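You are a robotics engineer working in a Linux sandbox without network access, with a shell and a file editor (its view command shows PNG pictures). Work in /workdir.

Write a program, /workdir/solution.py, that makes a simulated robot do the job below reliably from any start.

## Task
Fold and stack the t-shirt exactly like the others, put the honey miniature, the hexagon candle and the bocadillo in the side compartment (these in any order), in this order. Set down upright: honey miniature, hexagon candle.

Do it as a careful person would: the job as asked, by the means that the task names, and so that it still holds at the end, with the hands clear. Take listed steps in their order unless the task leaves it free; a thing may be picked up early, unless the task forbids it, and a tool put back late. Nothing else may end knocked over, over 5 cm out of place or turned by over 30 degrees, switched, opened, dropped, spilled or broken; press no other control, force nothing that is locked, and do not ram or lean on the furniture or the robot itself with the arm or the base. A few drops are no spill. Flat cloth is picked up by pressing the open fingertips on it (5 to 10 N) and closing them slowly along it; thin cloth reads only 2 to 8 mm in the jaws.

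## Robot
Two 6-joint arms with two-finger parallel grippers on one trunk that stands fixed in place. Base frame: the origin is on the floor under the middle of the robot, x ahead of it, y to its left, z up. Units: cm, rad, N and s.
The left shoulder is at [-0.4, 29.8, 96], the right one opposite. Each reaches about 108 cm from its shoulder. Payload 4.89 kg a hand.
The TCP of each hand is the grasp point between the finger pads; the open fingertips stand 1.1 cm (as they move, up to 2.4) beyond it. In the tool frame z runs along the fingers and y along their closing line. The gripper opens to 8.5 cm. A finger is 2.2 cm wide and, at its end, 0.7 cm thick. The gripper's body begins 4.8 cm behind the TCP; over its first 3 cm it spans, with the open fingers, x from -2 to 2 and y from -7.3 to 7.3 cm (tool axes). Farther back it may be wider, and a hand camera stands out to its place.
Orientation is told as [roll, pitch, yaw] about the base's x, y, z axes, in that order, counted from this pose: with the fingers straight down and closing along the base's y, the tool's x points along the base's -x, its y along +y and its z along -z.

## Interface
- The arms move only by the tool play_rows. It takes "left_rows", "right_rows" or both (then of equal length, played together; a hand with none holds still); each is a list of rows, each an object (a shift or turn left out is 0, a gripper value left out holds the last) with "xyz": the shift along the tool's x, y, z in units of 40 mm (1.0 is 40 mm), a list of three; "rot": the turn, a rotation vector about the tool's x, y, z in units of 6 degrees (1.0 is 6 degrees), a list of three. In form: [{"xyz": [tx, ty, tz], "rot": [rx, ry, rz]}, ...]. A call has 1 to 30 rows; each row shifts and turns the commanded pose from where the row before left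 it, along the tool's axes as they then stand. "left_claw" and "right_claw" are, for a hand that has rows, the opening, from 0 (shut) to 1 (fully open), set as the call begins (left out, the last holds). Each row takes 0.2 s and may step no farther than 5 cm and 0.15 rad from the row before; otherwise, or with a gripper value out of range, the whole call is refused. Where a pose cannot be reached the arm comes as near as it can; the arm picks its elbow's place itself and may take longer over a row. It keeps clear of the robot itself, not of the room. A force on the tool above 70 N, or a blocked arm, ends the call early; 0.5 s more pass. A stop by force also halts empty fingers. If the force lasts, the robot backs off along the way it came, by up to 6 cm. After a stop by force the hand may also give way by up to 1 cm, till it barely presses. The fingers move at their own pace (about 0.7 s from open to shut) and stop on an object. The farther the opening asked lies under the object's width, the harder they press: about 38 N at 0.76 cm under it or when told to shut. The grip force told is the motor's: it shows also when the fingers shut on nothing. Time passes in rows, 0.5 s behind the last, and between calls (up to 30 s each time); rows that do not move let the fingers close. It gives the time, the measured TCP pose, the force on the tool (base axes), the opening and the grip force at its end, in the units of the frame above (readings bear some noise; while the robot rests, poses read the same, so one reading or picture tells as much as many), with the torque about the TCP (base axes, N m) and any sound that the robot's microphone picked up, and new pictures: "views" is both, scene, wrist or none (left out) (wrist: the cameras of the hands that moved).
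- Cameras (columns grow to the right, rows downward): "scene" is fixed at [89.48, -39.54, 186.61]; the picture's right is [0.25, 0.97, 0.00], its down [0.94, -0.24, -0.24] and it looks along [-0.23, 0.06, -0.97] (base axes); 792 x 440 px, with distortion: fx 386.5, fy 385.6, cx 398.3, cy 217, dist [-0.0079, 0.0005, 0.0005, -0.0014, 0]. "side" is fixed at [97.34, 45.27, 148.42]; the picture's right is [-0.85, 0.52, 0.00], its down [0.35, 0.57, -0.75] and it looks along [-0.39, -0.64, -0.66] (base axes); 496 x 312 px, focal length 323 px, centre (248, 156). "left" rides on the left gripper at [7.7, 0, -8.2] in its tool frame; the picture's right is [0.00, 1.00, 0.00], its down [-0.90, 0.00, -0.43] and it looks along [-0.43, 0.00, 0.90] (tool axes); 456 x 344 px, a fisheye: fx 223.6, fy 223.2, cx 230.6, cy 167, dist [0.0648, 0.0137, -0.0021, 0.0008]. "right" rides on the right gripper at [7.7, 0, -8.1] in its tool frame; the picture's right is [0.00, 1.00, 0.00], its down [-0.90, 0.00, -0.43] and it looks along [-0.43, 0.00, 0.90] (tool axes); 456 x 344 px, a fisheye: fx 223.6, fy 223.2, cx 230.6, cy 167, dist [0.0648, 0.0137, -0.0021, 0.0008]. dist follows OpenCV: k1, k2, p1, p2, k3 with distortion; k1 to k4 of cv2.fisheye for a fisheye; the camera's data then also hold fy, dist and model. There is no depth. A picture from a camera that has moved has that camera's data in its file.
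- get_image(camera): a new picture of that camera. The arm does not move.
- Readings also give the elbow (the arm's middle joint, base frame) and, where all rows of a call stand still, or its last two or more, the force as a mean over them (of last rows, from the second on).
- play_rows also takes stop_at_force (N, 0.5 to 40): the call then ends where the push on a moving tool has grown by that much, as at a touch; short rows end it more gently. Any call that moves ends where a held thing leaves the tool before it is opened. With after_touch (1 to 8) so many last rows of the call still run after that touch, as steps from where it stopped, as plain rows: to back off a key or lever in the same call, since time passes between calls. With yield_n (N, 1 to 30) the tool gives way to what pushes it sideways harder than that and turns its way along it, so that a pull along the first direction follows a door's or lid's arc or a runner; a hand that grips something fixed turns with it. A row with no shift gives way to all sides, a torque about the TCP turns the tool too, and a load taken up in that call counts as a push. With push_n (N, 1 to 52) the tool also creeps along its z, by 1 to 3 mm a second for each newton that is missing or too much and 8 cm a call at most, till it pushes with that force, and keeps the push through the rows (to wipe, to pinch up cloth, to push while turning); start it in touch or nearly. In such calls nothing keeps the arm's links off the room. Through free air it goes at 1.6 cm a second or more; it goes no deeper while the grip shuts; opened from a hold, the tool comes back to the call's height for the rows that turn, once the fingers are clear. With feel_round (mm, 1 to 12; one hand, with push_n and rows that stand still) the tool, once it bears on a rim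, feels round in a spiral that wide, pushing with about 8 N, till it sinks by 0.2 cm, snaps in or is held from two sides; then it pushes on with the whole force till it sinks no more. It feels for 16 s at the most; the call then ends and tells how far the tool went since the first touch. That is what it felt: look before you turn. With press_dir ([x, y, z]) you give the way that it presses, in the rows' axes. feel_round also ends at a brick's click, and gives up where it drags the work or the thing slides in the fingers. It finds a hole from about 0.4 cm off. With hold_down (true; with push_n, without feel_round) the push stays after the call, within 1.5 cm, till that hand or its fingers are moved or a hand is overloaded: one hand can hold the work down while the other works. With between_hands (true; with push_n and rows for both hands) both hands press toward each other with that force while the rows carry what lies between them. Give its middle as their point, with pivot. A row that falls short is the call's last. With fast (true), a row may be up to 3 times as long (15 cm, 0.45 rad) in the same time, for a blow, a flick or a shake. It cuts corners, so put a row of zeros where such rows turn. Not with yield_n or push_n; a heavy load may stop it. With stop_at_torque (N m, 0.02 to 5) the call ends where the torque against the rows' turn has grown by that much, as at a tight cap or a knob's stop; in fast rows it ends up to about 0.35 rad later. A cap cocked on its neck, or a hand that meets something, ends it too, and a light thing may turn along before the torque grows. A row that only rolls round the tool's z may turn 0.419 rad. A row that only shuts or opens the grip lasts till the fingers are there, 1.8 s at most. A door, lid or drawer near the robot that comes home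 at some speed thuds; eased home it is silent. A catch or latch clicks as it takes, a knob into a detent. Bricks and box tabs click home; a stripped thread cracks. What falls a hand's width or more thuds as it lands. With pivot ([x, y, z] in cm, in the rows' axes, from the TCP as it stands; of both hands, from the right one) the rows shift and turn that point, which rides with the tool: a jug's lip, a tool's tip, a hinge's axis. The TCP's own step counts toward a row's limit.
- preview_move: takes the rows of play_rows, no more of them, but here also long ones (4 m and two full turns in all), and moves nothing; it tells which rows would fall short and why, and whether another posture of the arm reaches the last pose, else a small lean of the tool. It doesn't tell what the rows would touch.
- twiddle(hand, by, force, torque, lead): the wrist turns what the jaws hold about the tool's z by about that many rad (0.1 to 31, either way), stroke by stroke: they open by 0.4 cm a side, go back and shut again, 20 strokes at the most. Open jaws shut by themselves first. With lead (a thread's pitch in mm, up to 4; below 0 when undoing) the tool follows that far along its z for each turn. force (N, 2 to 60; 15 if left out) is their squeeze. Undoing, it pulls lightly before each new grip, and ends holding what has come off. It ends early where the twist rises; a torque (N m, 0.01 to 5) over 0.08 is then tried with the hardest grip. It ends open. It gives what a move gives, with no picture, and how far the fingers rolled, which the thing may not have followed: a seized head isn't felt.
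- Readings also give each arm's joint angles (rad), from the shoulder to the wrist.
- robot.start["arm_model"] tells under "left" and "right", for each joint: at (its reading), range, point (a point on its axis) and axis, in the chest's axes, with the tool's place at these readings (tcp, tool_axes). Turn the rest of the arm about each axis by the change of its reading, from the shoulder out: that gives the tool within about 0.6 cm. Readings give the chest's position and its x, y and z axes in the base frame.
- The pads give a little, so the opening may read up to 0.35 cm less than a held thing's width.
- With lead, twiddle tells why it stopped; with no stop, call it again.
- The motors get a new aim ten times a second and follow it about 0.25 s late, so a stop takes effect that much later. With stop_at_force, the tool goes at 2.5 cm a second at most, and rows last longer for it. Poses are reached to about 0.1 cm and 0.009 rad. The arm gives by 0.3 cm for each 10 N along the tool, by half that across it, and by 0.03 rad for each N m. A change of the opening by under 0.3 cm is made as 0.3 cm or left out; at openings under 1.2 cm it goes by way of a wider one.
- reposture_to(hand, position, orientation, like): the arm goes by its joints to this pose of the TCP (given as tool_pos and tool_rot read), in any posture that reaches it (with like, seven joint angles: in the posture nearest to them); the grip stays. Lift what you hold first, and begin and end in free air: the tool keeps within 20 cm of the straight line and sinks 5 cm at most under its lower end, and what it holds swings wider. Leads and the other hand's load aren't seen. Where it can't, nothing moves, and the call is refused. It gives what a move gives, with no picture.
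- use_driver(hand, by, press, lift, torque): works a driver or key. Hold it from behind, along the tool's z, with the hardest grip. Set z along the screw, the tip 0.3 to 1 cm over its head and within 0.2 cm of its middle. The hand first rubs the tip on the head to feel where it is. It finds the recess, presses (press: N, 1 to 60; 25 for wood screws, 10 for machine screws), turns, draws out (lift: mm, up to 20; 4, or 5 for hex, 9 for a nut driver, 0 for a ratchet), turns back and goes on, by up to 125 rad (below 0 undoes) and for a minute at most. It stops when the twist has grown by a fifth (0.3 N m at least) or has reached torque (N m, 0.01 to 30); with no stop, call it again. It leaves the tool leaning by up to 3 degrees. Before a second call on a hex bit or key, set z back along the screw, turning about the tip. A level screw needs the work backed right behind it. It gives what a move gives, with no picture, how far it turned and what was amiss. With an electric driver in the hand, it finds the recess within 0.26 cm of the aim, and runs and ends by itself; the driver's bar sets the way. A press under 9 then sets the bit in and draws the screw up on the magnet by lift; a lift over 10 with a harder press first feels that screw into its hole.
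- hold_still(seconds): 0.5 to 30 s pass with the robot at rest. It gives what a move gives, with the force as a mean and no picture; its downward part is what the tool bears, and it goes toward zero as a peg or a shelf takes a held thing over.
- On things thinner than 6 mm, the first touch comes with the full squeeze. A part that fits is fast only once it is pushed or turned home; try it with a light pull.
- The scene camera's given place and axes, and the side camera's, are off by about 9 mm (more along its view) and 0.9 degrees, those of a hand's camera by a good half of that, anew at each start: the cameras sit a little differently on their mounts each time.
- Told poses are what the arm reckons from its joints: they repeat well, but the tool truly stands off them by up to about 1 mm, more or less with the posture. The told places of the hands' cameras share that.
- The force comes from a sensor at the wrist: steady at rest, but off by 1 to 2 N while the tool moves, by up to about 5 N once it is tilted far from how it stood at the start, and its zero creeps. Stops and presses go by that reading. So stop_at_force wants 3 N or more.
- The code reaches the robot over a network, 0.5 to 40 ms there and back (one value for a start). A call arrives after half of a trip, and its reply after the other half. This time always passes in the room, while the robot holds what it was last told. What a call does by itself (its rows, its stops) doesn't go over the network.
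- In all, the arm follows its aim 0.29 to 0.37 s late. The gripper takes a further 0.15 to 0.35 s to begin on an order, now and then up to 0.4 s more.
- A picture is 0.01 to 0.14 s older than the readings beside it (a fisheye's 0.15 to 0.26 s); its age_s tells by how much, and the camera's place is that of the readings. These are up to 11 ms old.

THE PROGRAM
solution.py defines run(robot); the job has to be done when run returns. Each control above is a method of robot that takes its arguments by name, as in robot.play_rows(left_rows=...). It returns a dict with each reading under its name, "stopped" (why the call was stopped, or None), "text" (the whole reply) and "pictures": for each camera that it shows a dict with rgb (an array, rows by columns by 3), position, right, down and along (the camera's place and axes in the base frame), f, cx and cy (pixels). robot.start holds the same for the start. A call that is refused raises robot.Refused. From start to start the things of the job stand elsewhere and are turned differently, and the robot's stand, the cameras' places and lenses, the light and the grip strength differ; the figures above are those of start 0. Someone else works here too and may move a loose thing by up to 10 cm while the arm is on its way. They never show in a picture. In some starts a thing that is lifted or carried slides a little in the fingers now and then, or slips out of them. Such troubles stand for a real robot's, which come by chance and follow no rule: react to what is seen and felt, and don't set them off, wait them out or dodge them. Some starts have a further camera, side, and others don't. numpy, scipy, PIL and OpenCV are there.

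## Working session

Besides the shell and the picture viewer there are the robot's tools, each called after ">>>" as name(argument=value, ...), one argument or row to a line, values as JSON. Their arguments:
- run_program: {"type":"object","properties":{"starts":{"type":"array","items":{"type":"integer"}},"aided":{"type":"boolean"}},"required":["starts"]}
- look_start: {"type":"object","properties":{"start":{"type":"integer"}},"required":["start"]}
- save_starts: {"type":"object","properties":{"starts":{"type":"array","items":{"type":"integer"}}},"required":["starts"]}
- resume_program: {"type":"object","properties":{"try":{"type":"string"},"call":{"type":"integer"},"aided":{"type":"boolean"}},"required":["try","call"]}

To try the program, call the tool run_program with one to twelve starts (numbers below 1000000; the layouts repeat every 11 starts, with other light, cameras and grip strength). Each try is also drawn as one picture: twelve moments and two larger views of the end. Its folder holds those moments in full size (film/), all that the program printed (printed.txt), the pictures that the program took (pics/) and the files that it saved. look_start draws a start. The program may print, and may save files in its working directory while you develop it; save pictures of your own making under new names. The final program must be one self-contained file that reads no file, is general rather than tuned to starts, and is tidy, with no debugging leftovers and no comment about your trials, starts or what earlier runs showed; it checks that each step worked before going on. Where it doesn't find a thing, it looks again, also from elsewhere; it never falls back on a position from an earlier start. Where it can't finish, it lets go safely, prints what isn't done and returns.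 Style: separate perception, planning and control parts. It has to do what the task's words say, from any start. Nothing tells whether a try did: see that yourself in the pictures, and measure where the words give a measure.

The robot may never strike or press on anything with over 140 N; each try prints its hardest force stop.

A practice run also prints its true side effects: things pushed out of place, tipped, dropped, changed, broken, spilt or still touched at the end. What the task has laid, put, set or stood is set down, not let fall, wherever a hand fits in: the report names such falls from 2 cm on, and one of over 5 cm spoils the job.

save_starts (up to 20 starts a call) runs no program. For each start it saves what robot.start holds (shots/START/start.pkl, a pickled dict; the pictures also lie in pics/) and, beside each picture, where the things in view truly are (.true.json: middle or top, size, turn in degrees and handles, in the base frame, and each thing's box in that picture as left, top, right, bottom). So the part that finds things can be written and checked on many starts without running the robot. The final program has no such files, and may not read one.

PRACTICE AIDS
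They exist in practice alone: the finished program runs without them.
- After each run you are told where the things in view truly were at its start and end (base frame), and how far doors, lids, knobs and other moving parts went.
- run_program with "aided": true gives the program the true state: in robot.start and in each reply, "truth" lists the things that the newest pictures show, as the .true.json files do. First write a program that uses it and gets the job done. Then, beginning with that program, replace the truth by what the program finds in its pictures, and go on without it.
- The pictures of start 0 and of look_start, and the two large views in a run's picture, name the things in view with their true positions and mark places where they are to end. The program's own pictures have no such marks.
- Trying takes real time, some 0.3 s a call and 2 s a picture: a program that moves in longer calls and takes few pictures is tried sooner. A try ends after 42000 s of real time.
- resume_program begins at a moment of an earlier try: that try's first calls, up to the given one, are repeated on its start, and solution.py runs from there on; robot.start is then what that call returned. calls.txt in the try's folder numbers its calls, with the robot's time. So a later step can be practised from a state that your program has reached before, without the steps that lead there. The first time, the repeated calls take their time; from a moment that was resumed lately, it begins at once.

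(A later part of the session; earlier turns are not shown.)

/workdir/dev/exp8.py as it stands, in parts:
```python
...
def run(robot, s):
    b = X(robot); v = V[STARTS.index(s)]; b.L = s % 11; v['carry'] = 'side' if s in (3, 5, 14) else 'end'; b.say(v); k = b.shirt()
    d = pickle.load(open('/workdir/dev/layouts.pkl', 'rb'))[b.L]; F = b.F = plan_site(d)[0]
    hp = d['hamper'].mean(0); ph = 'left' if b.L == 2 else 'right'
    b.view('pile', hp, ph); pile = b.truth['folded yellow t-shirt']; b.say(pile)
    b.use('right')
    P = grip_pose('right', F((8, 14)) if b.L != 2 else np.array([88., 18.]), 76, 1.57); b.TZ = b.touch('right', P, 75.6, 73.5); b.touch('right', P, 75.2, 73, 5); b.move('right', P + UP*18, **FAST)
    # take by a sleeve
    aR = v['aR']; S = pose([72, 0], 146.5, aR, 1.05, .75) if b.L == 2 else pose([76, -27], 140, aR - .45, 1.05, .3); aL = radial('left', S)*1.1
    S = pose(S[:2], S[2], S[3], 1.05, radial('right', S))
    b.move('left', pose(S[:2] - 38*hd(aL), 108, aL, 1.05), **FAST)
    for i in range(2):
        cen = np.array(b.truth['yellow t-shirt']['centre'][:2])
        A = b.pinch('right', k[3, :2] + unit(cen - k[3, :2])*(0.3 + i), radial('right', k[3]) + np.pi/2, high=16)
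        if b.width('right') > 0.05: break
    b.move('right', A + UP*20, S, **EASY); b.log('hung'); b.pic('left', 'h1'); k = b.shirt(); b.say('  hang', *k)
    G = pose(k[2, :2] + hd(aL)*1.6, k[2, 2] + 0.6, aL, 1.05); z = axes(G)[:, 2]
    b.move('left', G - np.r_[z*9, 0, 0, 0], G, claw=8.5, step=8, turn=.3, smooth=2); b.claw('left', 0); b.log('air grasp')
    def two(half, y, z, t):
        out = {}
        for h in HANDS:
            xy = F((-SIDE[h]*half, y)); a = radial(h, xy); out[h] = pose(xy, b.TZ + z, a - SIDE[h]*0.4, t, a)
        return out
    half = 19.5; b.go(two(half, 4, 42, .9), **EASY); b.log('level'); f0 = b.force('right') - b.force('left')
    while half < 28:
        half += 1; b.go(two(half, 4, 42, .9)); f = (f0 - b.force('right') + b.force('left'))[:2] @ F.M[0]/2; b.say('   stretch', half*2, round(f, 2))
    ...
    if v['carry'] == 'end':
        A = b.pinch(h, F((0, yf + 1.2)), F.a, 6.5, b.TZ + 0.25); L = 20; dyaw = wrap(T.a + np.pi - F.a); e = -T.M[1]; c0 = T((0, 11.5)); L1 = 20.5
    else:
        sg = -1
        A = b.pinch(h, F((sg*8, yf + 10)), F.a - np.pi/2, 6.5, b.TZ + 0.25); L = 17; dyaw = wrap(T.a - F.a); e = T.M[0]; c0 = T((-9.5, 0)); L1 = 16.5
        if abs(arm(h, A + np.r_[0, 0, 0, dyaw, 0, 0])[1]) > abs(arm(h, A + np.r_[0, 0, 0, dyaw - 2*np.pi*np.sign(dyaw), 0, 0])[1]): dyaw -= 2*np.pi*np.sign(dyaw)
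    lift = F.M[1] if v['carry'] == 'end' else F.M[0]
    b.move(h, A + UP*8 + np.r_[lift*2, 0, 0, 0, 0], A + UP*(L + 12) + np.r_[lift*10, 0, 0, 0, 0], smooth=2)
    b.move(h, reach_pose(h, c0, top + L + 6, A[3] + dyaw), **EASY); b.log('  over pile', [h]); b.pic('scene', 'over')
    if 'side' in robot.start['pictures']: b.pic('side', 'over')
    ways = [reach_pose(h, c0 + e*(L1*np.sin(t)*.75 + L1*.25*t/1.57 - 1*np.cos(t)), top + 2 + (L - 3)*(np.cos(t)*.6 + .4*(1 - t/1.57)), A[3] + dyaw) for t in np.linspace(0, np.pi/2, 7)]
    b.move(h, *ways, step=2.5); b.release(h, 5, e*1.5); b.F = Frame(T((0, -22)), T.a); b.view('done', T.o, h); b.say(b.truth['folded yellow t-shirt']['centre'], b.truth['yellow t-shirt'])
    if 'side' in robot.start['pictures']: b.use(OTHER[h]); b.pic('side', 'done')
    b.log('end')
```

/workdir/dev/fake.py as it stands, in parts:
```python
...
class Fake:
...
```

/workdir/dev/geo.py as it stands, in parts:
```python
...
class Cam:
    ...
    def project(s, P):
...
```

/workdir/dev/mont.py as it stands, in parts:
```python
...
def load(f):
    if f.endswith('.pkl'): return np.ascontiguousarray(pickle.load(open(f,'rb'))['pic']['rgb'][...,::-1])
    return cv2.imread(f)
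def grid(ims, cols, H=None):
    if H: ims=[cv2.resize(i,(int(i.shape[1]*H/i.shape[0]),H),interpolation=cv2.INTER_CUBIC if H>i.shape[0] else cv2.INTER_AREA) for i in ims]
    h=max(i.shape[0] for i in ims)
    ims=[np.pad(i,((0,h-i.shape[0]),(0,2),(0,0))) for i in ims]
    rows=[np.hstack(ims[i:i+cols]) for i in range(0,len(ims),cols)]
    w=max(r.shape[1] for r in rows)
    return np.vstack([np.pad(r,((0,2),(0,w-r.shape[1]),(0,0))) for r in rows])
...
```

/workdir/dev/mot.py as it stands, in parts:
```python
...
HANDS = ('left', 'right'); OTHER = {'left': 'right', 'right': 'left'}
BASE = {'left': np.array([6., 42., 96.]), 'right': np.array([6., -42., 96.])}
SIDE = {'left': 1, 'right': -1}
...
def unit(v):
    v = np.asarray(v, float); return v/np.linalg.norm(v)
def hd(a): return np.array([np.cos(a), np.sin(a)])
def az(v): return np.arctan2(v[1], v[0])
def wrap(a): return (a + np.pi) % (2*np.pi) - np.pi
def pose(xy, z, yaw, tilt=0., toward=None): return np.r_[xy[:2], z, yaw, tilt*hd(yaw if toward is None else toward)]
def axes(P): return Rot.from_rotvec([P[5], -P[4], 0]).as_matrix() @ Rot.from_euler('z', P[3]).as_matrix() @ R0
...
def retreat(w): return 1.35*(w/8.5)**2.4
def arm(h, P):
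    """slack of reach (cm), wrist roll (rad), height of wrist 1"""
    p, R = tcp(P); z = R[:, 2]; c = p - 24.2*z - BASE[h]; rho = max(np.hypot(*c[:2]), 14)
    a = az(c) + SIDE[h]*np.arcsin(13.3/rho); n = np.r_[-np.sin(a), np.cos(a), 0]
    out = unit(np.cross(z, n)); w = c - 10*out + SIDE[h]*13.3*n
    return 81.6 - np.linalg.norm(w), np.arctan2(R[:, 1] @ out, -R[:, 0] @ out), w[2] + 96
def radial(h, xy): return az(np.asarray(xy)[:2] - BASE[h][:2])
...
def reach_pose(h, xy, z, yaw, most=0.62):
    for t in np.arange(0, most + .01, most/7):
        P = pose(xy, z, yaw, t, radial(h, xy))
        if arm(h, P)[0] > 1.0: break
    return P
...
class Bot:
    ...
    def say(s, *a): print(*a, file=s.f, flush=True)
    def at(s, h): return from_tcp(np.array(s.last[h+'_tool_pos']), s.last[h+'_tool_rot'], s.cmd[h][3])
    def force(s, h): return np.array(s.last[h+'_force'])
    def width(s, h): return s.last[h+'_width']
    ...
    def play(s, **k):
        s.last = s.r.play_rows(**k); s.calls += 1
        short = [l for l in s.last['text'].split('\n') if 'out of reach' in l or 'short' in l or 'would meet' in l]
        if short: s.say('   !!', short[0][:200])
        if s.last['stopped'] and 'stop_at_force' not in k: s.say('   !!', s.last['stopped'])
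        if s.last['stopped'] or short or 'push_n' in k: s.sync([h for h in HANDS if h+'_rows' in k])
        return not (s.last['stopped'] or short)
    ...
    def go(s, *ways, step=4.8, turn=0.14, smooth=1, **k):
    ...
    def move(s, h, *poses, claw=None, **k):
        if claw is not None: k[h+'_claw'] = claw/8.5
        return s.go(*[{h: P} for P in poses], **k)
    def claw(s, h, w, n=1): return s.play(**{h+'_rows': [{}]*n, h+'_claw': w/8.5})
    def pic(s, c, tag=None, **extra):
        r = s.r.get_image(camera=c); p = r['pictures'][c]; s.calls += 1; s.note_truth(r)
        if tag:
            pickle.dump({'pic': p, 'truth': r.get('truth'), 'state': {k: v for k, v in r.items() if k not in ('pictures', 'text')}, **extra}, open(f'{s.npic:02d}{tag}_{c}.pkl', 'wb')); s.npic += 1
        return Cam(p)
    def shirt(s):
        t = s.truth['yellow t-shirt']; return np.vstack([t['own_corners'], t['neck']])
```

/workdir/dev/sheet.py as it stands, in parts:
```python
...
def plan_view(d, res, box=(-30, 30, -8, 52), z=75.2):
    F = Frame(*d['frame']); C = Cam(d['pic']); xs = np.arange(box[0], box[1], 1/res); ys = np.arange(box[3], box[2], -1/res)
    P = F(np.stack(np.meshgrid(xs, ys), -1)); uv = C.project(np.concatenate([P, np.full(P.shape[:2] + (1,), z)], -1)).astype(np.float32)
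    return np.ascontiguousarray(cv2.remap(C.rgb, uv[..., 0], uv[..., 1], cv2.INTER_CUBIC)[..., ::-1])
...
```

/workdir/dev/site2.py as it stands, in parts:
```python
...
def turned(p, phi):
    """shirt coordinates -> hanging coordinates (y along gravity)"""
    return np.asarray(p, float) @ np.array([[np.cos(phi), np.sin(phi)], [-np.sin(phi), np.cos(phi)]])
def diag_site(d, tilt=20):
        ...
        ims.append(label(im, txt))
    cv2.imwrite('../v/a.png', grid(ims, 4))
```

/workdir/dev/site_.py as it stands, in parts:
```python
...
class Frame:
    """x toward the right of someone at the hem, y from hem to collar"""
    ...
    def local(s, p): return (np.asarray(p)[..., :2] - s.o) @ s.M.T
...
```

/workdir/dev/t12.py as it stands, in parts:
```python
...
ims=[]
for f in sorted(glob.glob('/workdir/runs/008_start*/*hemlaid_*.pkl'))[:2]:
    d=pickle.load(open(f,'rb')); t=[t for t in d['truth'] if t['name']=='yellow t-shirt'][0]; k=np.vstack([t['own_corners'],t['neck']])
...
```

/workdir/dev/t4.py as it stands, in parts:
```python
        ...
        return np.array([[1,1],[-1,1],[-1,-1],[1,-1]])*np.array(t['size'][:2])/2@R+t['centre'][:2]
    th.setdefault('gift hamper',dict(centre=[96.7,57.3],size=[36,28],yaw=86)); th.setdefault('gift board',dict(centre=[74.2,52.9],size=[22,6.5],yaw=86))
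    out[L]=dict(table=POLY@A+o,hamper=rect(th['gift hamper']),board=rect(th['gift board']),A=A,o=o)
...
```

View /workdir/v/a.png

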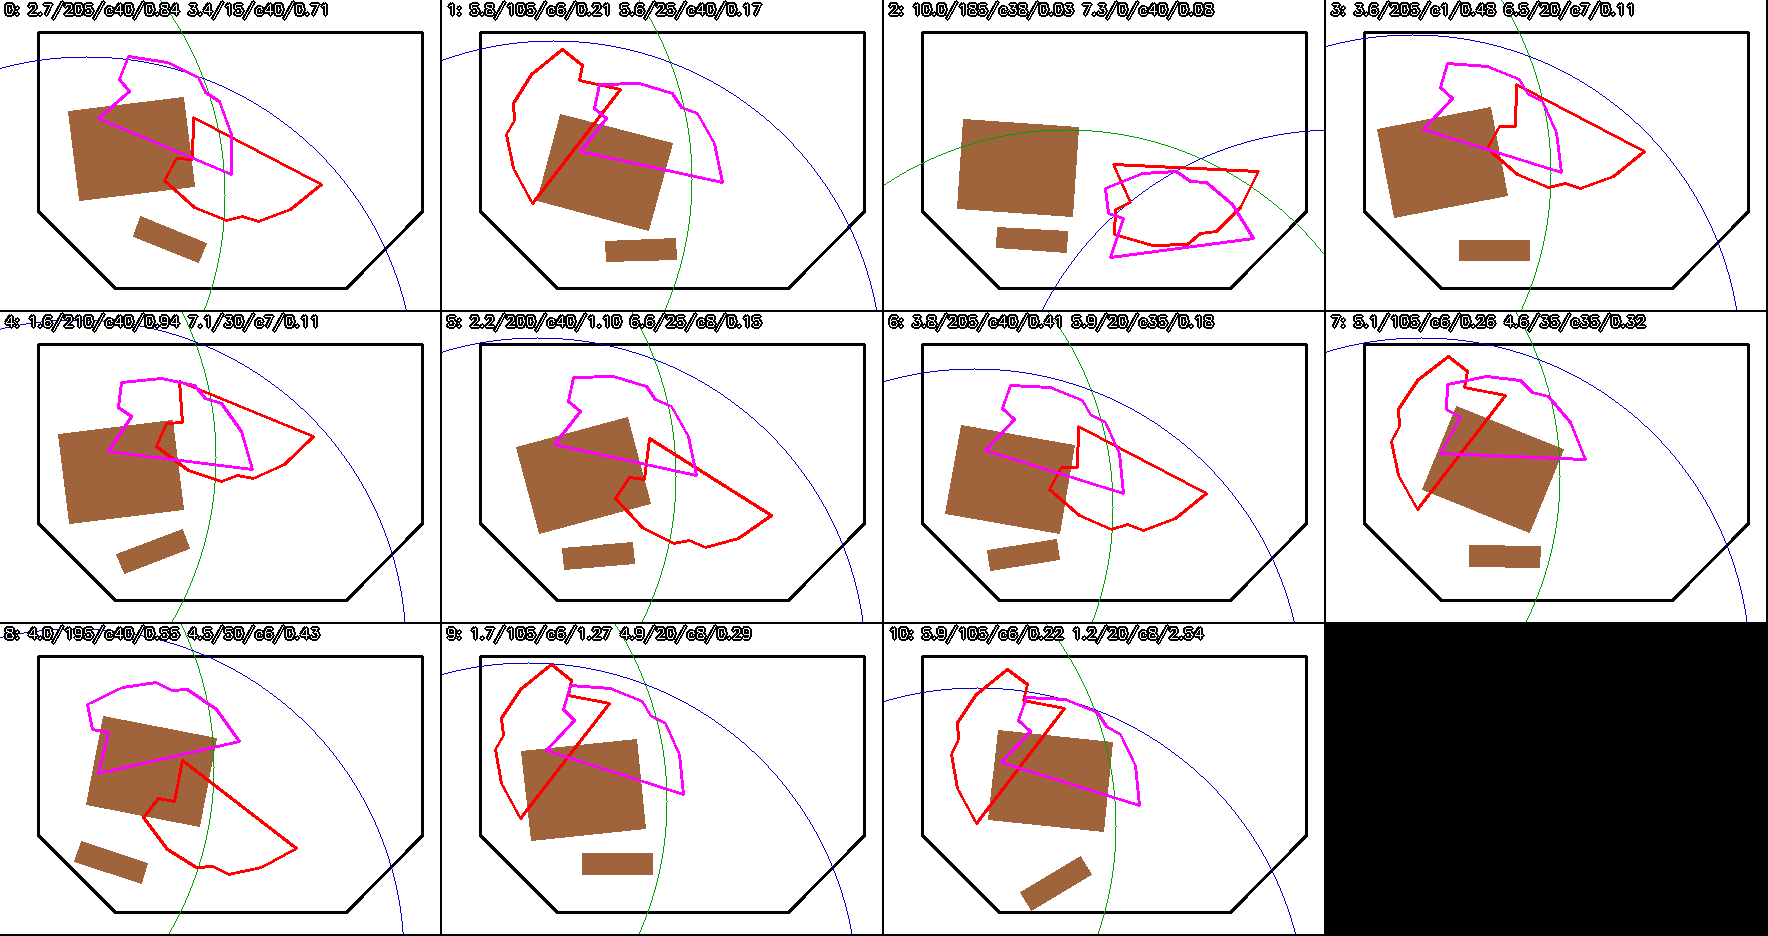

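```bash
cd /workdir/dev; cat > exp.py <<'E'
from mot import *
from site2 import *
from scipy.ndimage import map_coordinates, distance_transform_edt as edt
FAST = dict(step=11, turn=0.35, smooth=2); EASY = dict(step=7, turn=0.25, smooth=5.5)
def yellow(rgb):
    g = np.log(cv2.GaussianBlur(rgb.astype(np.float32), (0, 0), 0.8) + 12); return 2*g[..., 1] - g[..., 0] - g[..., 2]
def plan(cam, img, F, box, z, res):
    P = F(np.stack(np.meshgrid(np.arange(box[0], box[1], 1/res), np.arange(box[2], box[3], 1/res), indexing='ij'), -1))
    uv = cam.project(np.concatenate([P, np.full(P.shape[:2] + (1,), z)], -1)).astype(np.float32)
    return cv2.remap(img, uv[..., 0], uv[..., 1], cv2.INTER_LINEAR)
def edge(x): return np.interp(np.abs(x), [0, 2.5, 5, 14.5], [42.6, 42.9, 44, 39.7])
def fit_collar(cam, F, z):
    """F: expected shirt frame"""
    box = (-35, 35, 15, 65); res = 4; m = plan(cam, yellow(cam.rgb), F, box, z, res) > 0.42
    sd = (edt(~m) - edt(m))/res; xs = np.arange(-13, 13.1, 1.); T = np.c_[xs, edge(xs) - 42]; I = np.c_[xs, edge(xs) - 46][::2]
    def cost(q):
        c, s = np.cos(q[:, 2:]), np.sin(q[:, 2:]); at = lambda P: map_coordinates(sd, [(q[:, :1] + c*P[:, 0] - s*P[:, 1] - box[0])*res, (q[:, 1:2] + s*P[:, 0] + c*P[:, 1] - box[2])*res], order=1, mode='nearest')
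        return np.minimum(np.abs(at(T)), 1.5).mean(1) + np.clip(at(I) + 2.5, 0, 3).mean(1) + 0.0008*(q[:, 0]**2 + 0.5*(q[:, 1] - 42)**2) + 0.4*q[:, 2]**2
    q = np.stack(np.meshgrid(np.arange(-12, 12.1, .5), np.arange(30, 54, .5), np.arange(-.6, .61, .04)), -1).reshape(-1, 3); c = cost(q); q = q[c.argmin()]
    o = F(q[:2]); ey = np.array([-np.sin(q[2]), np.cos(q[2])]) @ F.M; G = Frame(o - 42*ey, az(ey)); G.M[0] *= np.sign(G.M[0] @ F.M[0])
    return G, c.min(), q
def low(P, w): t = np.hypot(*P[4:]); return 1.1*np.sin(t) - retreat(w)*np.cos(t)
def grip(h, xy, z, heading, w, lean=0., play=1.3):
    r = radial(h, xy); best = None
    for dv in np.arange(-play, play + .01, .1):
        yaw = r + wrap(heading + dv - r)
        for t in np.arange(-.6, .61, .1):
            c = dv**2 + 2*(t - lean)**2
            if best and c >= best[0]: continue
            P = pose(xy, z, yaw, t); P[2] += low(P, w); a, b = arm(h, P), arm(h, P + UP*4)
            if min(a[0], b[0]) > 1 and abs(a[1]) < 2.8: best = c, P
    return best[1] if best else reach_pose(h, xy, z, r)
class X(Bot):
    TZ = 74.4
    def both(s, w, n=1): return s.play(left_rows=[{}]*n, right_rows=[{}]*n, left_claw=w/8.5, right_claw=w/8.5)
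    def park(s, h): return pose(BASE[h][:2] + 50*hd(0.15*SIDE[h] - (0.35 if h == 'right' else 0)), 112, 0)
    def view(s, tag, c, F, h='right', z=112, **k):
        a = radial(h, c); r = min(np.linalg.norm(c - BASE[h][:2]) - 8, 74); o = OTHER[h]
        s.go({h: pose(BASE[h][:2] + r*hd(a), z, a), o: pose(c + 42*unit(BASE[o][:2] + [30, 20*SIDE[o]] - c), 105, radial(o, c), .3)}, left_claw=1, right_claw=1, **FAST)
        s.go({h: s.cmd[h]}); return s.pic(h, tag, frame=(F.o, F.a), **k)
    def pinch2(s, way, w, high=12):
        s.go({h: P + UP*high for h, P in way.items()}, {h: P + UP*1.5 for h, P in way.items()}, left_claw=w/8.5, right_claw=w/8.5, **FAST); s.go(way); s.log('  pressed')
        s.both(0); s.log('  shut')
    def stretch(s, most, by=1.2, limit=1.3):
        e = np.r_[unit(s.cmd['left'][:3] - s.cmd['right'][:3]), 0, 0, 0]; f0 = s.force('right') - s.force('left'); n = 0
        while n < most:
            s.go({h: s.cmd[h] + e*SIDE[h]*by/2 for h in HANDS}); n += by; f = (s.force('right') - s.force('left') - f0) @ e[:3]/2
            s.say('   stretch', round(s.span(), 1), round(f, 2))
            if f > limit: break
    def span(s): return np.linalg.norm(s.cmd['left'][:3] - s.cmd['right'][:3])
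    def others(s, tag):
        s.pic('scene', tag)
        if 'side' in s.r.start['pictures']: s.pic('side', tag)
    def where(s, tag, F, z):
        k = s.shirt(); s.say('  ==', tag, *np.c_[F.local(k), k[:, 2] - z], 'top', round(s.truth['yellow t-shirt']['top_z'] - z, 1)); return k

def gifts(b, T, d):
    h = 'right'; comp = b.truth['side compartment']; b.say(comp); bc = d['board'].mean(0)
    b.view('gifts', bc, Frame(bc - 22*T.M[1], T.a)); along = np.radians(b.truth['gift board']['yaw'])
    for name, y in (('honey miniature', -8.3), ('hexagon candle', 0), ('bocadillo', 8.3)):
        t = b.truth[name]; b.say(t); c = np.array(t['centre']); H = t['size'][2]; yaw = np.radians(t['yaw']); foot = 75.3
        if name[0] == 'b': head, w = (yaw if t['size'][0] > t['size'][1] else yaw + np.pi/2), 3.4
        elif name[1] == 'e': head, w = along + wrap(6*(yaw + (0 if t['size'][0] > t['size'][1] else np.pi/2) - along))/6, 3.6
        else: head, w = along, 4.2
        r = radial(h, c); head = r + wrap(2*(head - r))/2; up = max(0.5, H - 3.2)
        P = pose(c, foot + up - retreat(w), head); b.move(h, P + UP*12, P + UP*4, P, claw=w + 2.5, **FAST)
        for k in (0.2, -0.1, -0.4):
            b.claw(h, w + k); b.say('   ask', w + k, b.width(h), b.last['right_grip_force'])
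            if b.last['right_grip_force'] > 8: break
        xy = np.array(comp['centre'][:2]) + y*T.M[1]; r = radial(h, xy); Q = pose(xy, 75.1 + up - retreat(w), r + wrap(2*(T.a - r))/2)
        b.move(h, P + UP*9, Q + UP*9, Q + UP*0.8, step=6, turn=.3, smooth=2); b.log('  over', [h]); b.move(h, Q - UP*0.6, step=.3, stop_at_force=3); b.log('  down', [h]); b.say(Q[2], b.last['right_grip_force'])
        b.claw(h, w + 1.2); b.move(h, Q + UP*12, step=8)
    b.view('end', np.array(comp['centre'][:2]), Frame(T((0, -22)), T.a))

V = [dict(tilt=20, xs=13, ws=4, sg=-1, off=3, lean=.6, over=1.5, wa=4, zl=0),
     dict(tilt=20, xs=10.5, ws=4, sg=-1, off=3, lean=.6, over=1.5, wa=4, zl=0),
     dict(tilt=20, xs=8.5, ws=4, sg=-1, off=3, lean=.6, over=1.5, wa=4, zl=0),
     dict(tilt=20, xs=13, ws=3, sg=1, off=3, lean=.6, over=1.5, wa=3, zl=0),
     dict(tilt=20, xs=10.5, ws=3, sg=1, off=3, lean=0, over=1.5, wa=3, zl=0),
     dict(tilt=10, xs=13, ws=4, sg=-1, off=1, lean=0, over=1.5, wa=3, zl=-.2),
     dict(tilt=10, xs=11.5, ws=3, sg=-1, off=3, lean=.6, over=3, wa=3, zl=-.2),
     dict(tilt=30, xs=13, ws=3, sg=-1, off=3, lean=.6, over=0, wa=3, zl=-.2),
     dict(tilt=30, xs=11.5, ws=4, sg=1, off=1, lean=.6, over=3, wa=4, zl=-.2),
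     dict(tilt=20, xs=14.5, ws=4, sg=-1, off=3, lean=.3, over=1.5, wa=5, zl=0),
     dict(tilt=15, xs=9.5, ws=3, sg=1, off=3, lean=.6, over=1.5, wa=4, zl=-.3),
     dict(tilt=25, xs=12, ws=4, sg=-1, off=3, lean=.8, over=1.5, wa=3, zl=-.3)]
STARTS = [0, 1, 3, 4, 5, 6, 7, 8, 9, 10, 14, 15]

def run(robot, s):
    b = X(robot); v = V[STARTS.index(s)]; b.say(v); k = b.shirt(); TZ = b.TZ; top = 79.2
    d = pickle.load(open('/workdir/dev/layouts.pkl', 'rb'))[s % 11]; G = min(diag_site(d, v['tilt']), key=lambda t: t[0])[1]; phi = np.radians(38.7 - v['tilt'])
    cen = np.array(b.truth['yellow t-shirt']['centre'][:2]); hp = d['hamper'].mean(0)
    b.view('pile', hp, Frame(hp, 3.93)); pile = b.truth['folded yellow t-shirt']
    T = Frame(pile['centre'], np.radians(pile['yaw']) + np.pi/2)
    if (d['board'].mean(0) - T.o) @ T.M[1] < 0: T = Frame(T.o, T.a + np.pi)
    TV = Frame(T((0, -22)), T.a); b.say('face', G.face, 'pile', T.o, np.degrees(T.a))
    # hang by the sleeve
    S = pose([76, -27], 140, .3, 1.05, radial('right', (76, -27))); aL = radial('left', S)*1.1; h = 'right'
    a = radial(h, cen); b.go({'left': pose(S[:2] - 40*hd(aL), 104, aL, 1.05), h: pose(BASE[h][:2] + 74*hd(a), 112, a)}, **FAST); b.pic(h, 'heap', frame=(cen - 22*hd(a), a)); k = b.shirt()
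    for i in range(3):
        A = grip(h, k[3, :2] + unit(cen - k[3, :2])*(0.3 + .7*i), TZ - .1, radial(h, k[3]), 4.5, play=.4)
        b.move(h, A + UP*14, A + UP*1.5, claw=4.5, **FAST); b.move(h, A); b.log('  pressed', [h]); b.claw(h, 0); b.log('  shut', [h])
        if b.width(h) > 0.05: break
    b.move(h, A + UP*20, S, **EASY); b.log('hung')
    for da in (-.45, .25):
        b.go({'left': pose(S[:2] - 17*hd(aL + da), 93, aL + da, 1.05)}, {'left': pose(S[:2] - 17*hd(aL + da), 93, aL + da, 1.05), 'n': 2}, left_claw=1, **FAST); b.pic('left', 'hang'); k = b.shirt(); b.say('  hang', *k)
    off = k[2, :2] - k[1, :2]; a = max(aL + np.arange(-.5, .51, .1), key=lambda a: (off @ hd(a) > 3.5)*3 + abs(off @ hd(a + np.pi/2)) + off @ hd(a) - abs(a - aL))
    P = pose(k[1, :2] + hd(a)*1.5, k[1, 2] + 0.4, a, 1.05); z = np.r_[axes(P)[:, 2], 0, 0, 0]
    b.move('left', P - np.r_[hd(a)*9, 0, 0, 0, 0], P, claw=6, step=8, turn=.3, smooth=2); b.claw('left', 0); b.log('air grasp')
    # diagonal
    def hold(h, xy, z, t): a = radial(h, xy) - SIDE[h]*0.5; return pose(xy, z, a, t)
    (R, L) = turned([(-23.5, 32), (14.5, 1)], phi); low_ = turned([(5, 44), (14, 40)], phi)[:, 1].max(); m0 = (b.cmd['left'][:3] + b.cmd['right'][:3])/2
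    m1 = np.r_[G(((R[0] + L[0])/2, low_ + 1)), 114]; ways = []
    for u, ang in ((.3, -50), (.65, -15), (1, v['tilt'])):
        e = np.r_[G.M[0]*np.cos(np.radians(ang)), np.sin(np.radians(ang))]; m = m0 + (m1 - m0)*u
        ways.append({h: hold(h, m + SIDE[h]*e*21, (m + SIDE[h]*e*21)[2], .95) for h in HANDS})
    b.go(*ways, **EASY); b.log('level'); b.stretch(12, 1.5); b.others('diag'); b.where('diag', G, TZ)
    half = b.span()/2 - .4; c, sn = np.cos(np.radians(v['tilt'])), np.sin(np.radians(v['tilt'])); xm = (R[0] + L[0])/2; zr = low_ - R[1]
    two = lambda y, z, t: {h: hold(h, G((xm + SIDE[h]*half*c, y)), TZ + z + (h == 'left')*2*half*sn, t) for h in HANDS}
    last = {'left': hold('left', G((xm + half*c - 4, R[1] - 7)), TZ + 7, .55)}
    b.go(two(low_ + 1, zr + 1, .8), two(R[1] + 1, 3, .55), last, step=3.5, smooth=2); b.log('laid'); b.both(4)
    b.go({h: b.cmd[h] - np.r_[axes(b.cmd[h])[:, 2]*5, 0, 0, 0] + UP*9 for h in HANDS}, step=8)
    F = Frame(G.o, az(turned((0, 1), phi) @ G.M)); F.M[0] *= G.face
    cam = b.view('laid', F((0, 36)), F); b.where('laid', F, TZ); F, c, q = fit_collar(cam, F, 74.8); b.say('collar', round(c, 2), q[:2], round(q[2], 2))
    pickle.dump((F.o, F.a), open('fit.pk', 'wb'))
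    # shoulders
    xs, w = v['xs'], v['ws']; ye = float(edge(xs)); ideal = {h: az(-SIDE[h]*F.M[0]) for h in HANDS}
    way = {h: grip(h, F((SIDE[h]*xs, ye - 3 + w/2 - (w < 4)*.3)), TZ - .05, ideal[h], w, .1) for h in HANDS}; dev = {h: wrap(way[h][3] - ideal[h]) for h in HANDS}; b.say('dev', dev)
    b.pinch2(way, w); Lh = ye - 3; half = xs
    def sh(y, z, lean=0., x0=0.):
        out = {}
        for h in HANDS:
            xy = T((x0 + SIDE[h]*half, y)); r = radial(h, xy); yaw = r + wrap(az(-SIDE[h]*T.M[0]) + dev[h]*.7 - r)
            out[h] = np.r_[xy, top + z + dz[h], yaw, -SIDE[h]*T.M[0]*(.25 + max(0, z - 15)/40) - T.M[1]*lean]
        return out
    dz = dict(left=0, right=0); x0 = v['sg']*(v['off'] - 9.45)
    b.go({h: b.cmd[h] + UP*22 + np.r_[-F.M[1]*8, 0, 0, 0, 0] for h in HANDS}, sh(4, Lh + 12, 0, x0), sh(10.5, Lh + 5, 0, x0), **EASY); b.log('over pile')
    b.stretch(4, 1., 1.); half = b.span()/2 - .4; b.others('sh'); k = b.where('sh', T, top)
    for h, i in (('right', 0), ('left', 1)): dz[h] = float(np.clip(5 - (k[i, 2] - top), -4, 3))
    Lh += (dz['left'] + dz['right'])/2; mean = (dz['left'] + dz['right'])/2; dz = {h: (dz[h] - mean)*.5 for h in HANDS}; b.say('Lh', Lh, dz)
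    up = Lh - 21.2; yend = -11.4 + up + .3
    b.go(sh(10.5, Lh + .5, 0, x0), sh(-11.4 - 1.2, up, 0, x0), step=3.2, smooth=1.5); b.others('u')
    dz = dict(left=0, right=0)
    b.go(sh(-11.4 + up*.55, up*.62, v['lean']*.5, x0), sh(yend - 1.5, 3.5, v['lean'], x0), sh(yend, 1.3, v['lean'], x0), step=2.6, smooth=1.5); b.log('half laid'); b.both(2.5)
    b.go({h: b.cmd[h] + np.r_[T.M[1]*2.5, 1.5, 0, 0, 0] for h in HANDS}, {h: b.cmd[h] + np.r_[T.M[1]*4, 12, 0, 0, 0] for h in HANDS}, step=6)
    b.view('half', T((x0, 0)), TV); b.where('half', T, top)
    # line A
    sg, w = v['sg'], v['wa']; ys = {'right': 7.0, 'left': -9.3}
    way = {h: grip(h, T((sg*v['off'], ys[h])), top + .15 + v['zl'], T.a + (h == 'right')*np.pi, w, .3, .3) for h in HANDS}
    b.pinch2(way, w); ys = {'right': 7.3, 'left': -9.6}
    def za(u, z, lean=0.): return {h: np.r_[T((sg*u, ys[h])), top + z, way[h][3], way[h][4:] - sg*T.M[0]*lean] for h in HANDS}
    top_len = 18.9 - w/2
    b.go(za(v['off'] - 2, 12), za(3, 34), za(5.5, 34), step=4.5, smooth=4); b.log('line A'); b.others('a'); b.where('a', T, top)
    b.go(za(5.5, top_len + 15), za(-9.45 - v['over'], top_len), step=3.2, smooth=1.5); b.others('z')
    uend = 9.45 - w/2
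    b.go(za(-9.45 + top_len*.55, top_len*.66, v['lean']*.5), za(uend - 1.5, 4.2, v['lean']), za(uend + .2, 2.0, v['lean']), step=2.6, smooth=1.5); b.log('z laid'); b.both(2.5)
    b.go({h: b.cmd[h] + np.r_[sg*T.M[0]*2*v['lean'], 2.5, 0, 0, 0] for h in HANDS}, {h: b.cmd[h] + np.r_[sg*T.M[0]*4*v['lean'], 12, 0, 0, 0] for h in HANDS}, step=6)
    b.view('done', T.o, TV); b.where('done', T, top); b.say(b.truth['yellow t-shirt']); b.others('done')
    gifts(b, T, d); b.log('end')
E
cat > t9.py <<'E'
import os, sys, exp, fake, numpy as np
os.makedirs('/tmp/f', exist_ok=True); os.chdir('/tmp/f'); open('log.txt','w')
def shirt(b):
    if not hasattr(b,'hung'): return np.vstack([b.truth['yellow t-shirt']['own_corners'], b.truth['yellow t-shirt']['neck']])
    return np.array([b.cmd['right'][:3]-[0,0,b.hung]]*5)
exp.X.shirt=shirt; L=exp.X.log
def log(b,tag='',hands=exp.HANDS):
    if tag=='hung': b.hung=47
    if tag=='level': b.hung=38
    L(b,tag,hands)
exp.X.log=log; S=exp.X.stretch
exp.X.stretch=lambda b,most,*a: S(b,most/3,*a)
fc=exp.fit_collar; exp.fit_collar=lambda cam,F,z:(F,)+fc(cam,F,z)[1:]
for s in exp.STARTS:
    r=fake.Fake(s if s<20 else s%11); r.truth.append(dict(name='folded yellow t-shirt',centre=[96.3,52.6,78.2],yaw=86)) if s%11==2 else 0
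    print(s); exp.run(r,s); print('  t',round(r.st['clock']))
E
time python t9.py 2>&1 | tail -60; grep -E "dev|face" /tmp/f/log.txt
```

```text
0
Traceback (most recent call last):
  File "/workdir/dev/t9.py", line 16, in <module>
    print(s); exp.run(r,s); print('  t',round(r.st['clock']))
              ~~~~~~~^^^^^
  File "/workdir/dev/exp.py", line 159, in run
    gifts(b, T, d); b.log('end')
    ~~~~~^^^^^^^^^
  File "/workdir/dev/exp.py", line 70, in gifts
    xy = np.array(comp['centre'][:2]) + y*T.M[1]; r = radial(h, xy); Q = pose(xy, 75.1 + up - retreat(w), r + wrap(2*(T.a - r))/2)
                  ~~~~^^^^^^^^^^
KeyError: 'centre'
face -1 pile [72.1 -2.6] 232.00000000000003
dev {'left': np.float64(0.2000000000000015), 'right': np.float64(8.881784197001252e-16)}
real	0m1.410s
user	0m1.667s
sys	0m0.152s
```

```bash
cd /workdir/dev; python - <<'E'
import json,pickle,glob
for t in json.load(open('/workdir/shots/0/pics/000_scene.true.json'))['things']: print(t)
d=pickle.load(open(glob.glob('/workdir/runs/008_start3/00pile*')[0],'rb'))
for t in d['truth']: print(t)
E
```

```text
{'name': 'yellow t-shirt', 'centre': [86.6, -64.5, 77.7], 'corners': [[74.5, -60.7, 74.8], [83.5, -73.9, 74.6], [97.8, -66.6, 75.7], [89.7, -57.5, 81.0]], 'top_z': 85.0, 'own_corners': [[89.2, -62.2, 74.7], [85.8, -63.0, 74.6], [76.7, -61.2, 74.6], [94.3, -71.0, 75.0]], 'lies_open': 0.2, 'neck': [84.5, -68.8, 74.7], 'box': [273, 279, 335, 368]}
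{'name': 'honey miniature', 'centre': [53.6, -21.0, 78.1], 'size': [4.2, 4.2, 5.7], 'yaw': -67.0, 'tilt': 0, 'foot_top_z': [75.3, 81.0], 'box': [419, 167, 434, 186]}
{'name': 'side compartment', 'top': [58.3, 8.3, 75.1], 'size': [9.0, 26.4], 'yaw': 142.0}
{'name': 'hexagon candle', 'centre': [56.5, -27.7, 77.8], 'size': [4.2, 3.6, 5.0], 'yaw': -67.0, 'tilt': 0, 'foot_top_z': [75.3, 80.3], 'box': [401, 182, 414, 200]}
{'name': 'bocadillo', 'centre': [59.6, -34.9, 76.6], 'size': [5.0, 3.4, 2.6], 'yaw': -67.0, 'tilt': 0, 'foot_top_z': [75.3, 77.9], 'box': [376, 198, 396, 218]}
{'name': 'folded yellow t-shirt', 'centre': [72.1, -2.6, 78.2], 'size': [18.9, 22.9, 2.1], 'yaw': 142.0, 'tilt': 0, 'foot_top_z': [77.2, 79.3], 'box': [462, 182, 547, 259]}
{'name': 'gift hamper', 'centre': [68.3, 0.4, 76.3], 'size': [36.0, 28.0, 3.6], 'yaw': 142.0, 'tilt': 0, 'foot_top_z': [74.5, 78.1], 'box': [441, 136, 573, 281]}
{'name': 'folded yellow t-shirt', 'centre': [72.2, -3.3, 76.1], 'size': [18.9, 22.9, 2.1], 'yaw': 141.0, 'tilt': 0, 'foot_top_z': [74.9, 77.3], 'box': [462, 193, 528, 261]}
{'name': 'gift board', 'centre': [56.7, -28.1, 74.9], 'size': [22.0, 6.5, 0.8], 'yaw': -67.0, 'tilt': 0, 'foot_top_z': [74.5, 75.3], 'box': [371, 166, 440, 225]}
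{'name': 'yellow t-shirt', 'centre': [82.4, -68.8, 77.7], 'corners': [[70.2, -65.2, 74.8], [79.5, -78.2, 74.6], [93.5, -71.3, 75.3], [85.4, -61.7, 81.0]], 'top_z': 85.0, 'own_corners': [[85.0, -66.4, 74.7], [81.6, -67.3, 74.6], [72.4, -65.7, 74.6], [90.3, -75.2, 75.0]], 'lies_open': 0.19, 'neck': [80.4, -73.1, 74.7]}
{'name': 'honey miniature', 'centre': [43.4, -29.7, 78.1], 'size': [4.2, 4.2, 5.7], 'yaw': -45.0, 'tilt': 0, 'foot_top_z': [75.3, 81.0]}
{'name': 'side compartment', 'top': [46.5, 2.8, 75.1], 'size': [9.0, 26.4], 'yaw': 146.0}
{'name': 'hexagon candle', 'centre': [48.6, -34.9, 77.8], 'size': [4.2, 3.6, 5.0], 'yaw': -45.0, 'tilt': 0, 'foot_top_z': [75.3, 80.3]}
{'name': 'bocadillo', 'centre': [54.2, -40.4, 76.6], 'size': [5.0, 3.4, 2.6], 'yaw': -45.0, 'tilt': 0, 'foot_top_z': [75.3, 77.9]}
{'name': 'folded yellow t-shirt', 'centre': [61.0, -7.1, 78.2], 'size': [18.9, 22.9, 2.1], 'yaw': 146.0, 'tilt': 0, 'foot_top_z': [77.2, 79.3]}
{'name': 'folded yellow t-shirt', 'centre': [61.2, -7.8, 76.1], 'size': [18.9, 22.9, 2.1], 'yaw': 145.0, 'tilt': 0, 'foot_top_z': [74.9, 77.3]}
{'name': 'gift hamper', 'centre': [57.0, -4.4, 76.3], 'size': [36.0, 28.0, 3.6], 'yaw': 146.0, 'tilt': 0, 'foot_top_z': [74.5, 78.1]}
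```

```bash
cd /workdir/dev; sed -i "s/comp\['centre'\]/comp['top']/g" exp.py; time python t9.py 2>&1 | tail -60; grep -E "dev|face" /tmp/f/log.txt | sed 's/np.float64//g' | cut -c1-80
```

```text
0
  t 100
1
  t 97
3
  t 99
4
  t 97
5
  t 98
6
  t 97
7
  t 100
8
  t 98
9
  t 98
10
  t 101
14
  t 99
15
  t 98
face -1 pile [72.1 -2.6] 232.00000000000003
dev {'left': (0.2000000000000015), 'right': (8.881784197001252e-16)}
face -1 pile [ 63.5 -13.9] 211.0
dev {'left': (0.10000000000000098), 'right': (8.881784197001252e-16)}
face -1 pile [61.  -7.1] 235.99999999999997
dev {'left': (8.881784197001252e-16), 'right': (8.881784197001252e-16)}
face -1 pile [ 58.4 -15.7] 233.0
dev {'left': (8.881784197001252e-16), 'right': (8.881784197001252e-16)}
face -1 pile [ 62.5 -12.3] 240.00000000000003
dev {'left': (8.881784197001252e-16), 'right': (8.881784197001252e-16)}
face -1 pile [64.8 -5.5] 215.0
dev {'left': (0.10000000000000142), 'right': (8.881784197001252e-16)}
face 1 pile [ 67.1 -18.8] 203.0
dev {'left': (1.3322676295501878e-15), 'right': (1.3322676295501878e-15)}
face -1 pile [ 66.7 -21.7] 214.0
dev {'left': (8.881784197001252e-16), 'right': (8.881784197001252e-16)}
face -1 pile [ 66.5 -12.7] 230.99999999999997
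dev {'left': (8.881784197001252e-16), 'right': (1.7763568394002505e-15)}
face 1 pile [77.4 -9.9] 219.0
dev {'left': (1.3322676295501878e-15), 'right': (8.881784197001252e-16)}
face -1 pile [61.  -7.1] 235.99999999999997
dev {'left': (8.881784197001252e-16), 'right': (8.881784197001252e-16)}
face -1 pile [ 58.4 -15.7] 233.0
dev {'left': (8.881784197001252e-16), 'right': (8.881784197001252e-16)}
real	0m11.811s
user	0m14.251s
sys	0m0.706s
```

```bash
cd /workdir/dev; cat > t13.py <<'E'
from sheet import *
import exp
ims=[]
for f in sorted(glob.glob('/workdir/runs/008_start*/*hemlaid_*.pkl'))[1:]:
    d=pickle.load(open(f,'rb')); t=[t for t in d['truth'] if t['name']=='yellow t-shirt'][0]; k=np.vstack([t['own_corners'],t['neck']])
    o=k[:2,:2].mean(0); a=az(k[4,:2]-o); d['frame']=(o,a); F=Frame(o,a); P=Frame(F((4,-4)),a+.15); t0=time.time()
    G,c,q=exp.fit_collar(Cam(d['pic']),P,74.8); print(c,q,time.time()-t0)
    im=plan_view(d,7,(-30,30,15,50),74.8); xs=np.arange(-14,14.1,1)
    for p in F.local(G(np.c_[xs,exp.edge(xs)])): cv2.circle(im,(int((p[0]+30)*7),int((50-p[1])*7)),1,(0,0,255),-1)
    ims.append(im)
cv2.imwrite('../v/a.png',grid(ims,3))
E
python t13.py
```

```text
0.612179015147606 [ 2.  42.5 -0.3] 0.13062715530395508
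0.8184211378107159 [ 0.5 42.5 -0.1] 0.09142255783081055
1.054820204170519 [ 1. 36.  0.] 0.0912024974822998
1.7705622675494526 [ 1.  30.   0.2] 0.09238100051879883
0.9946514249559898 [ 1.5 43.5 -0.1] 0.09237861633300781
```

View /workdir/v/a.png

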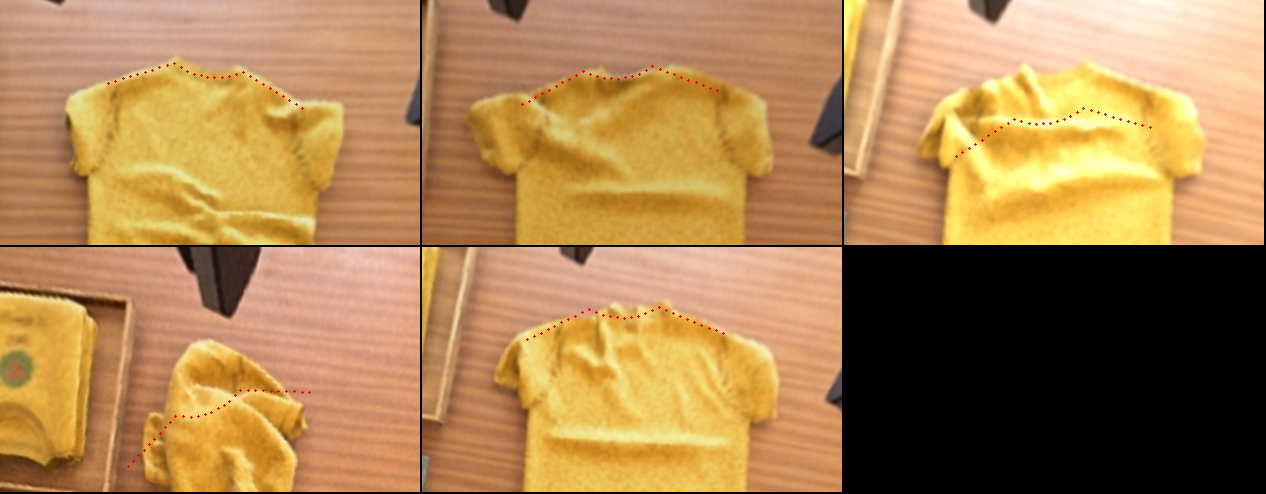

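```bash
cd /workdir/dev; python - <<'E'
import re
s=open('exp.py').read()
s=s.replace("m = plan(cam, yellow(cam.rgb), F, box, z, res) > 0.42\n","Y = plan(cam, yellow(cam.rgb), F, box, z, res); hi = np.percentile(Y, 90); t = hi - .2\n    for _ in range(5): t = (np.median(Y[Y > t]) + np.percentile(Y[Y <= t], 70))/2\n    m = binary_fill_holes(Y > t)\n")
s=s.replace("import map_coordinates, distance","import map_coordinates, binary_fill_holes, distance")
open('exp.py','w').write(s)
s=open('t13.py').read()
s=s.replace("    ims.append(im)","    Y=exp.plan(Cam(d['pic']),exp.yellow(d['pic']['rgb']),F,(-30,30,15,50),74.8,7).T[::-1]; ims.append(np.vstack([im,cv2.applyColorMap(np.clip((Y+.2)*255,0,255).astype(np.uint8),cv2.COLORMAP_JET)]))").replace("ims,3","ims,5")
open('t13.py','w').write(s)
E
python t13.py
```

```text
0.37218789793985074 [ 1.5 43.  -0.2] 0.18101239204406738
0.5494804654325999 [ 3.  43.  -0.1] 0.12704992294311523
0.37500986801065966 [ 2.5 42.5 -0.1] 0.12176132202148438
1.8444494808730254 [ 1.  32.   0.1] 0.1262354850769043
0.5174145013798842 [ 2.  44.  -0.2] 0.13587737083435059
```

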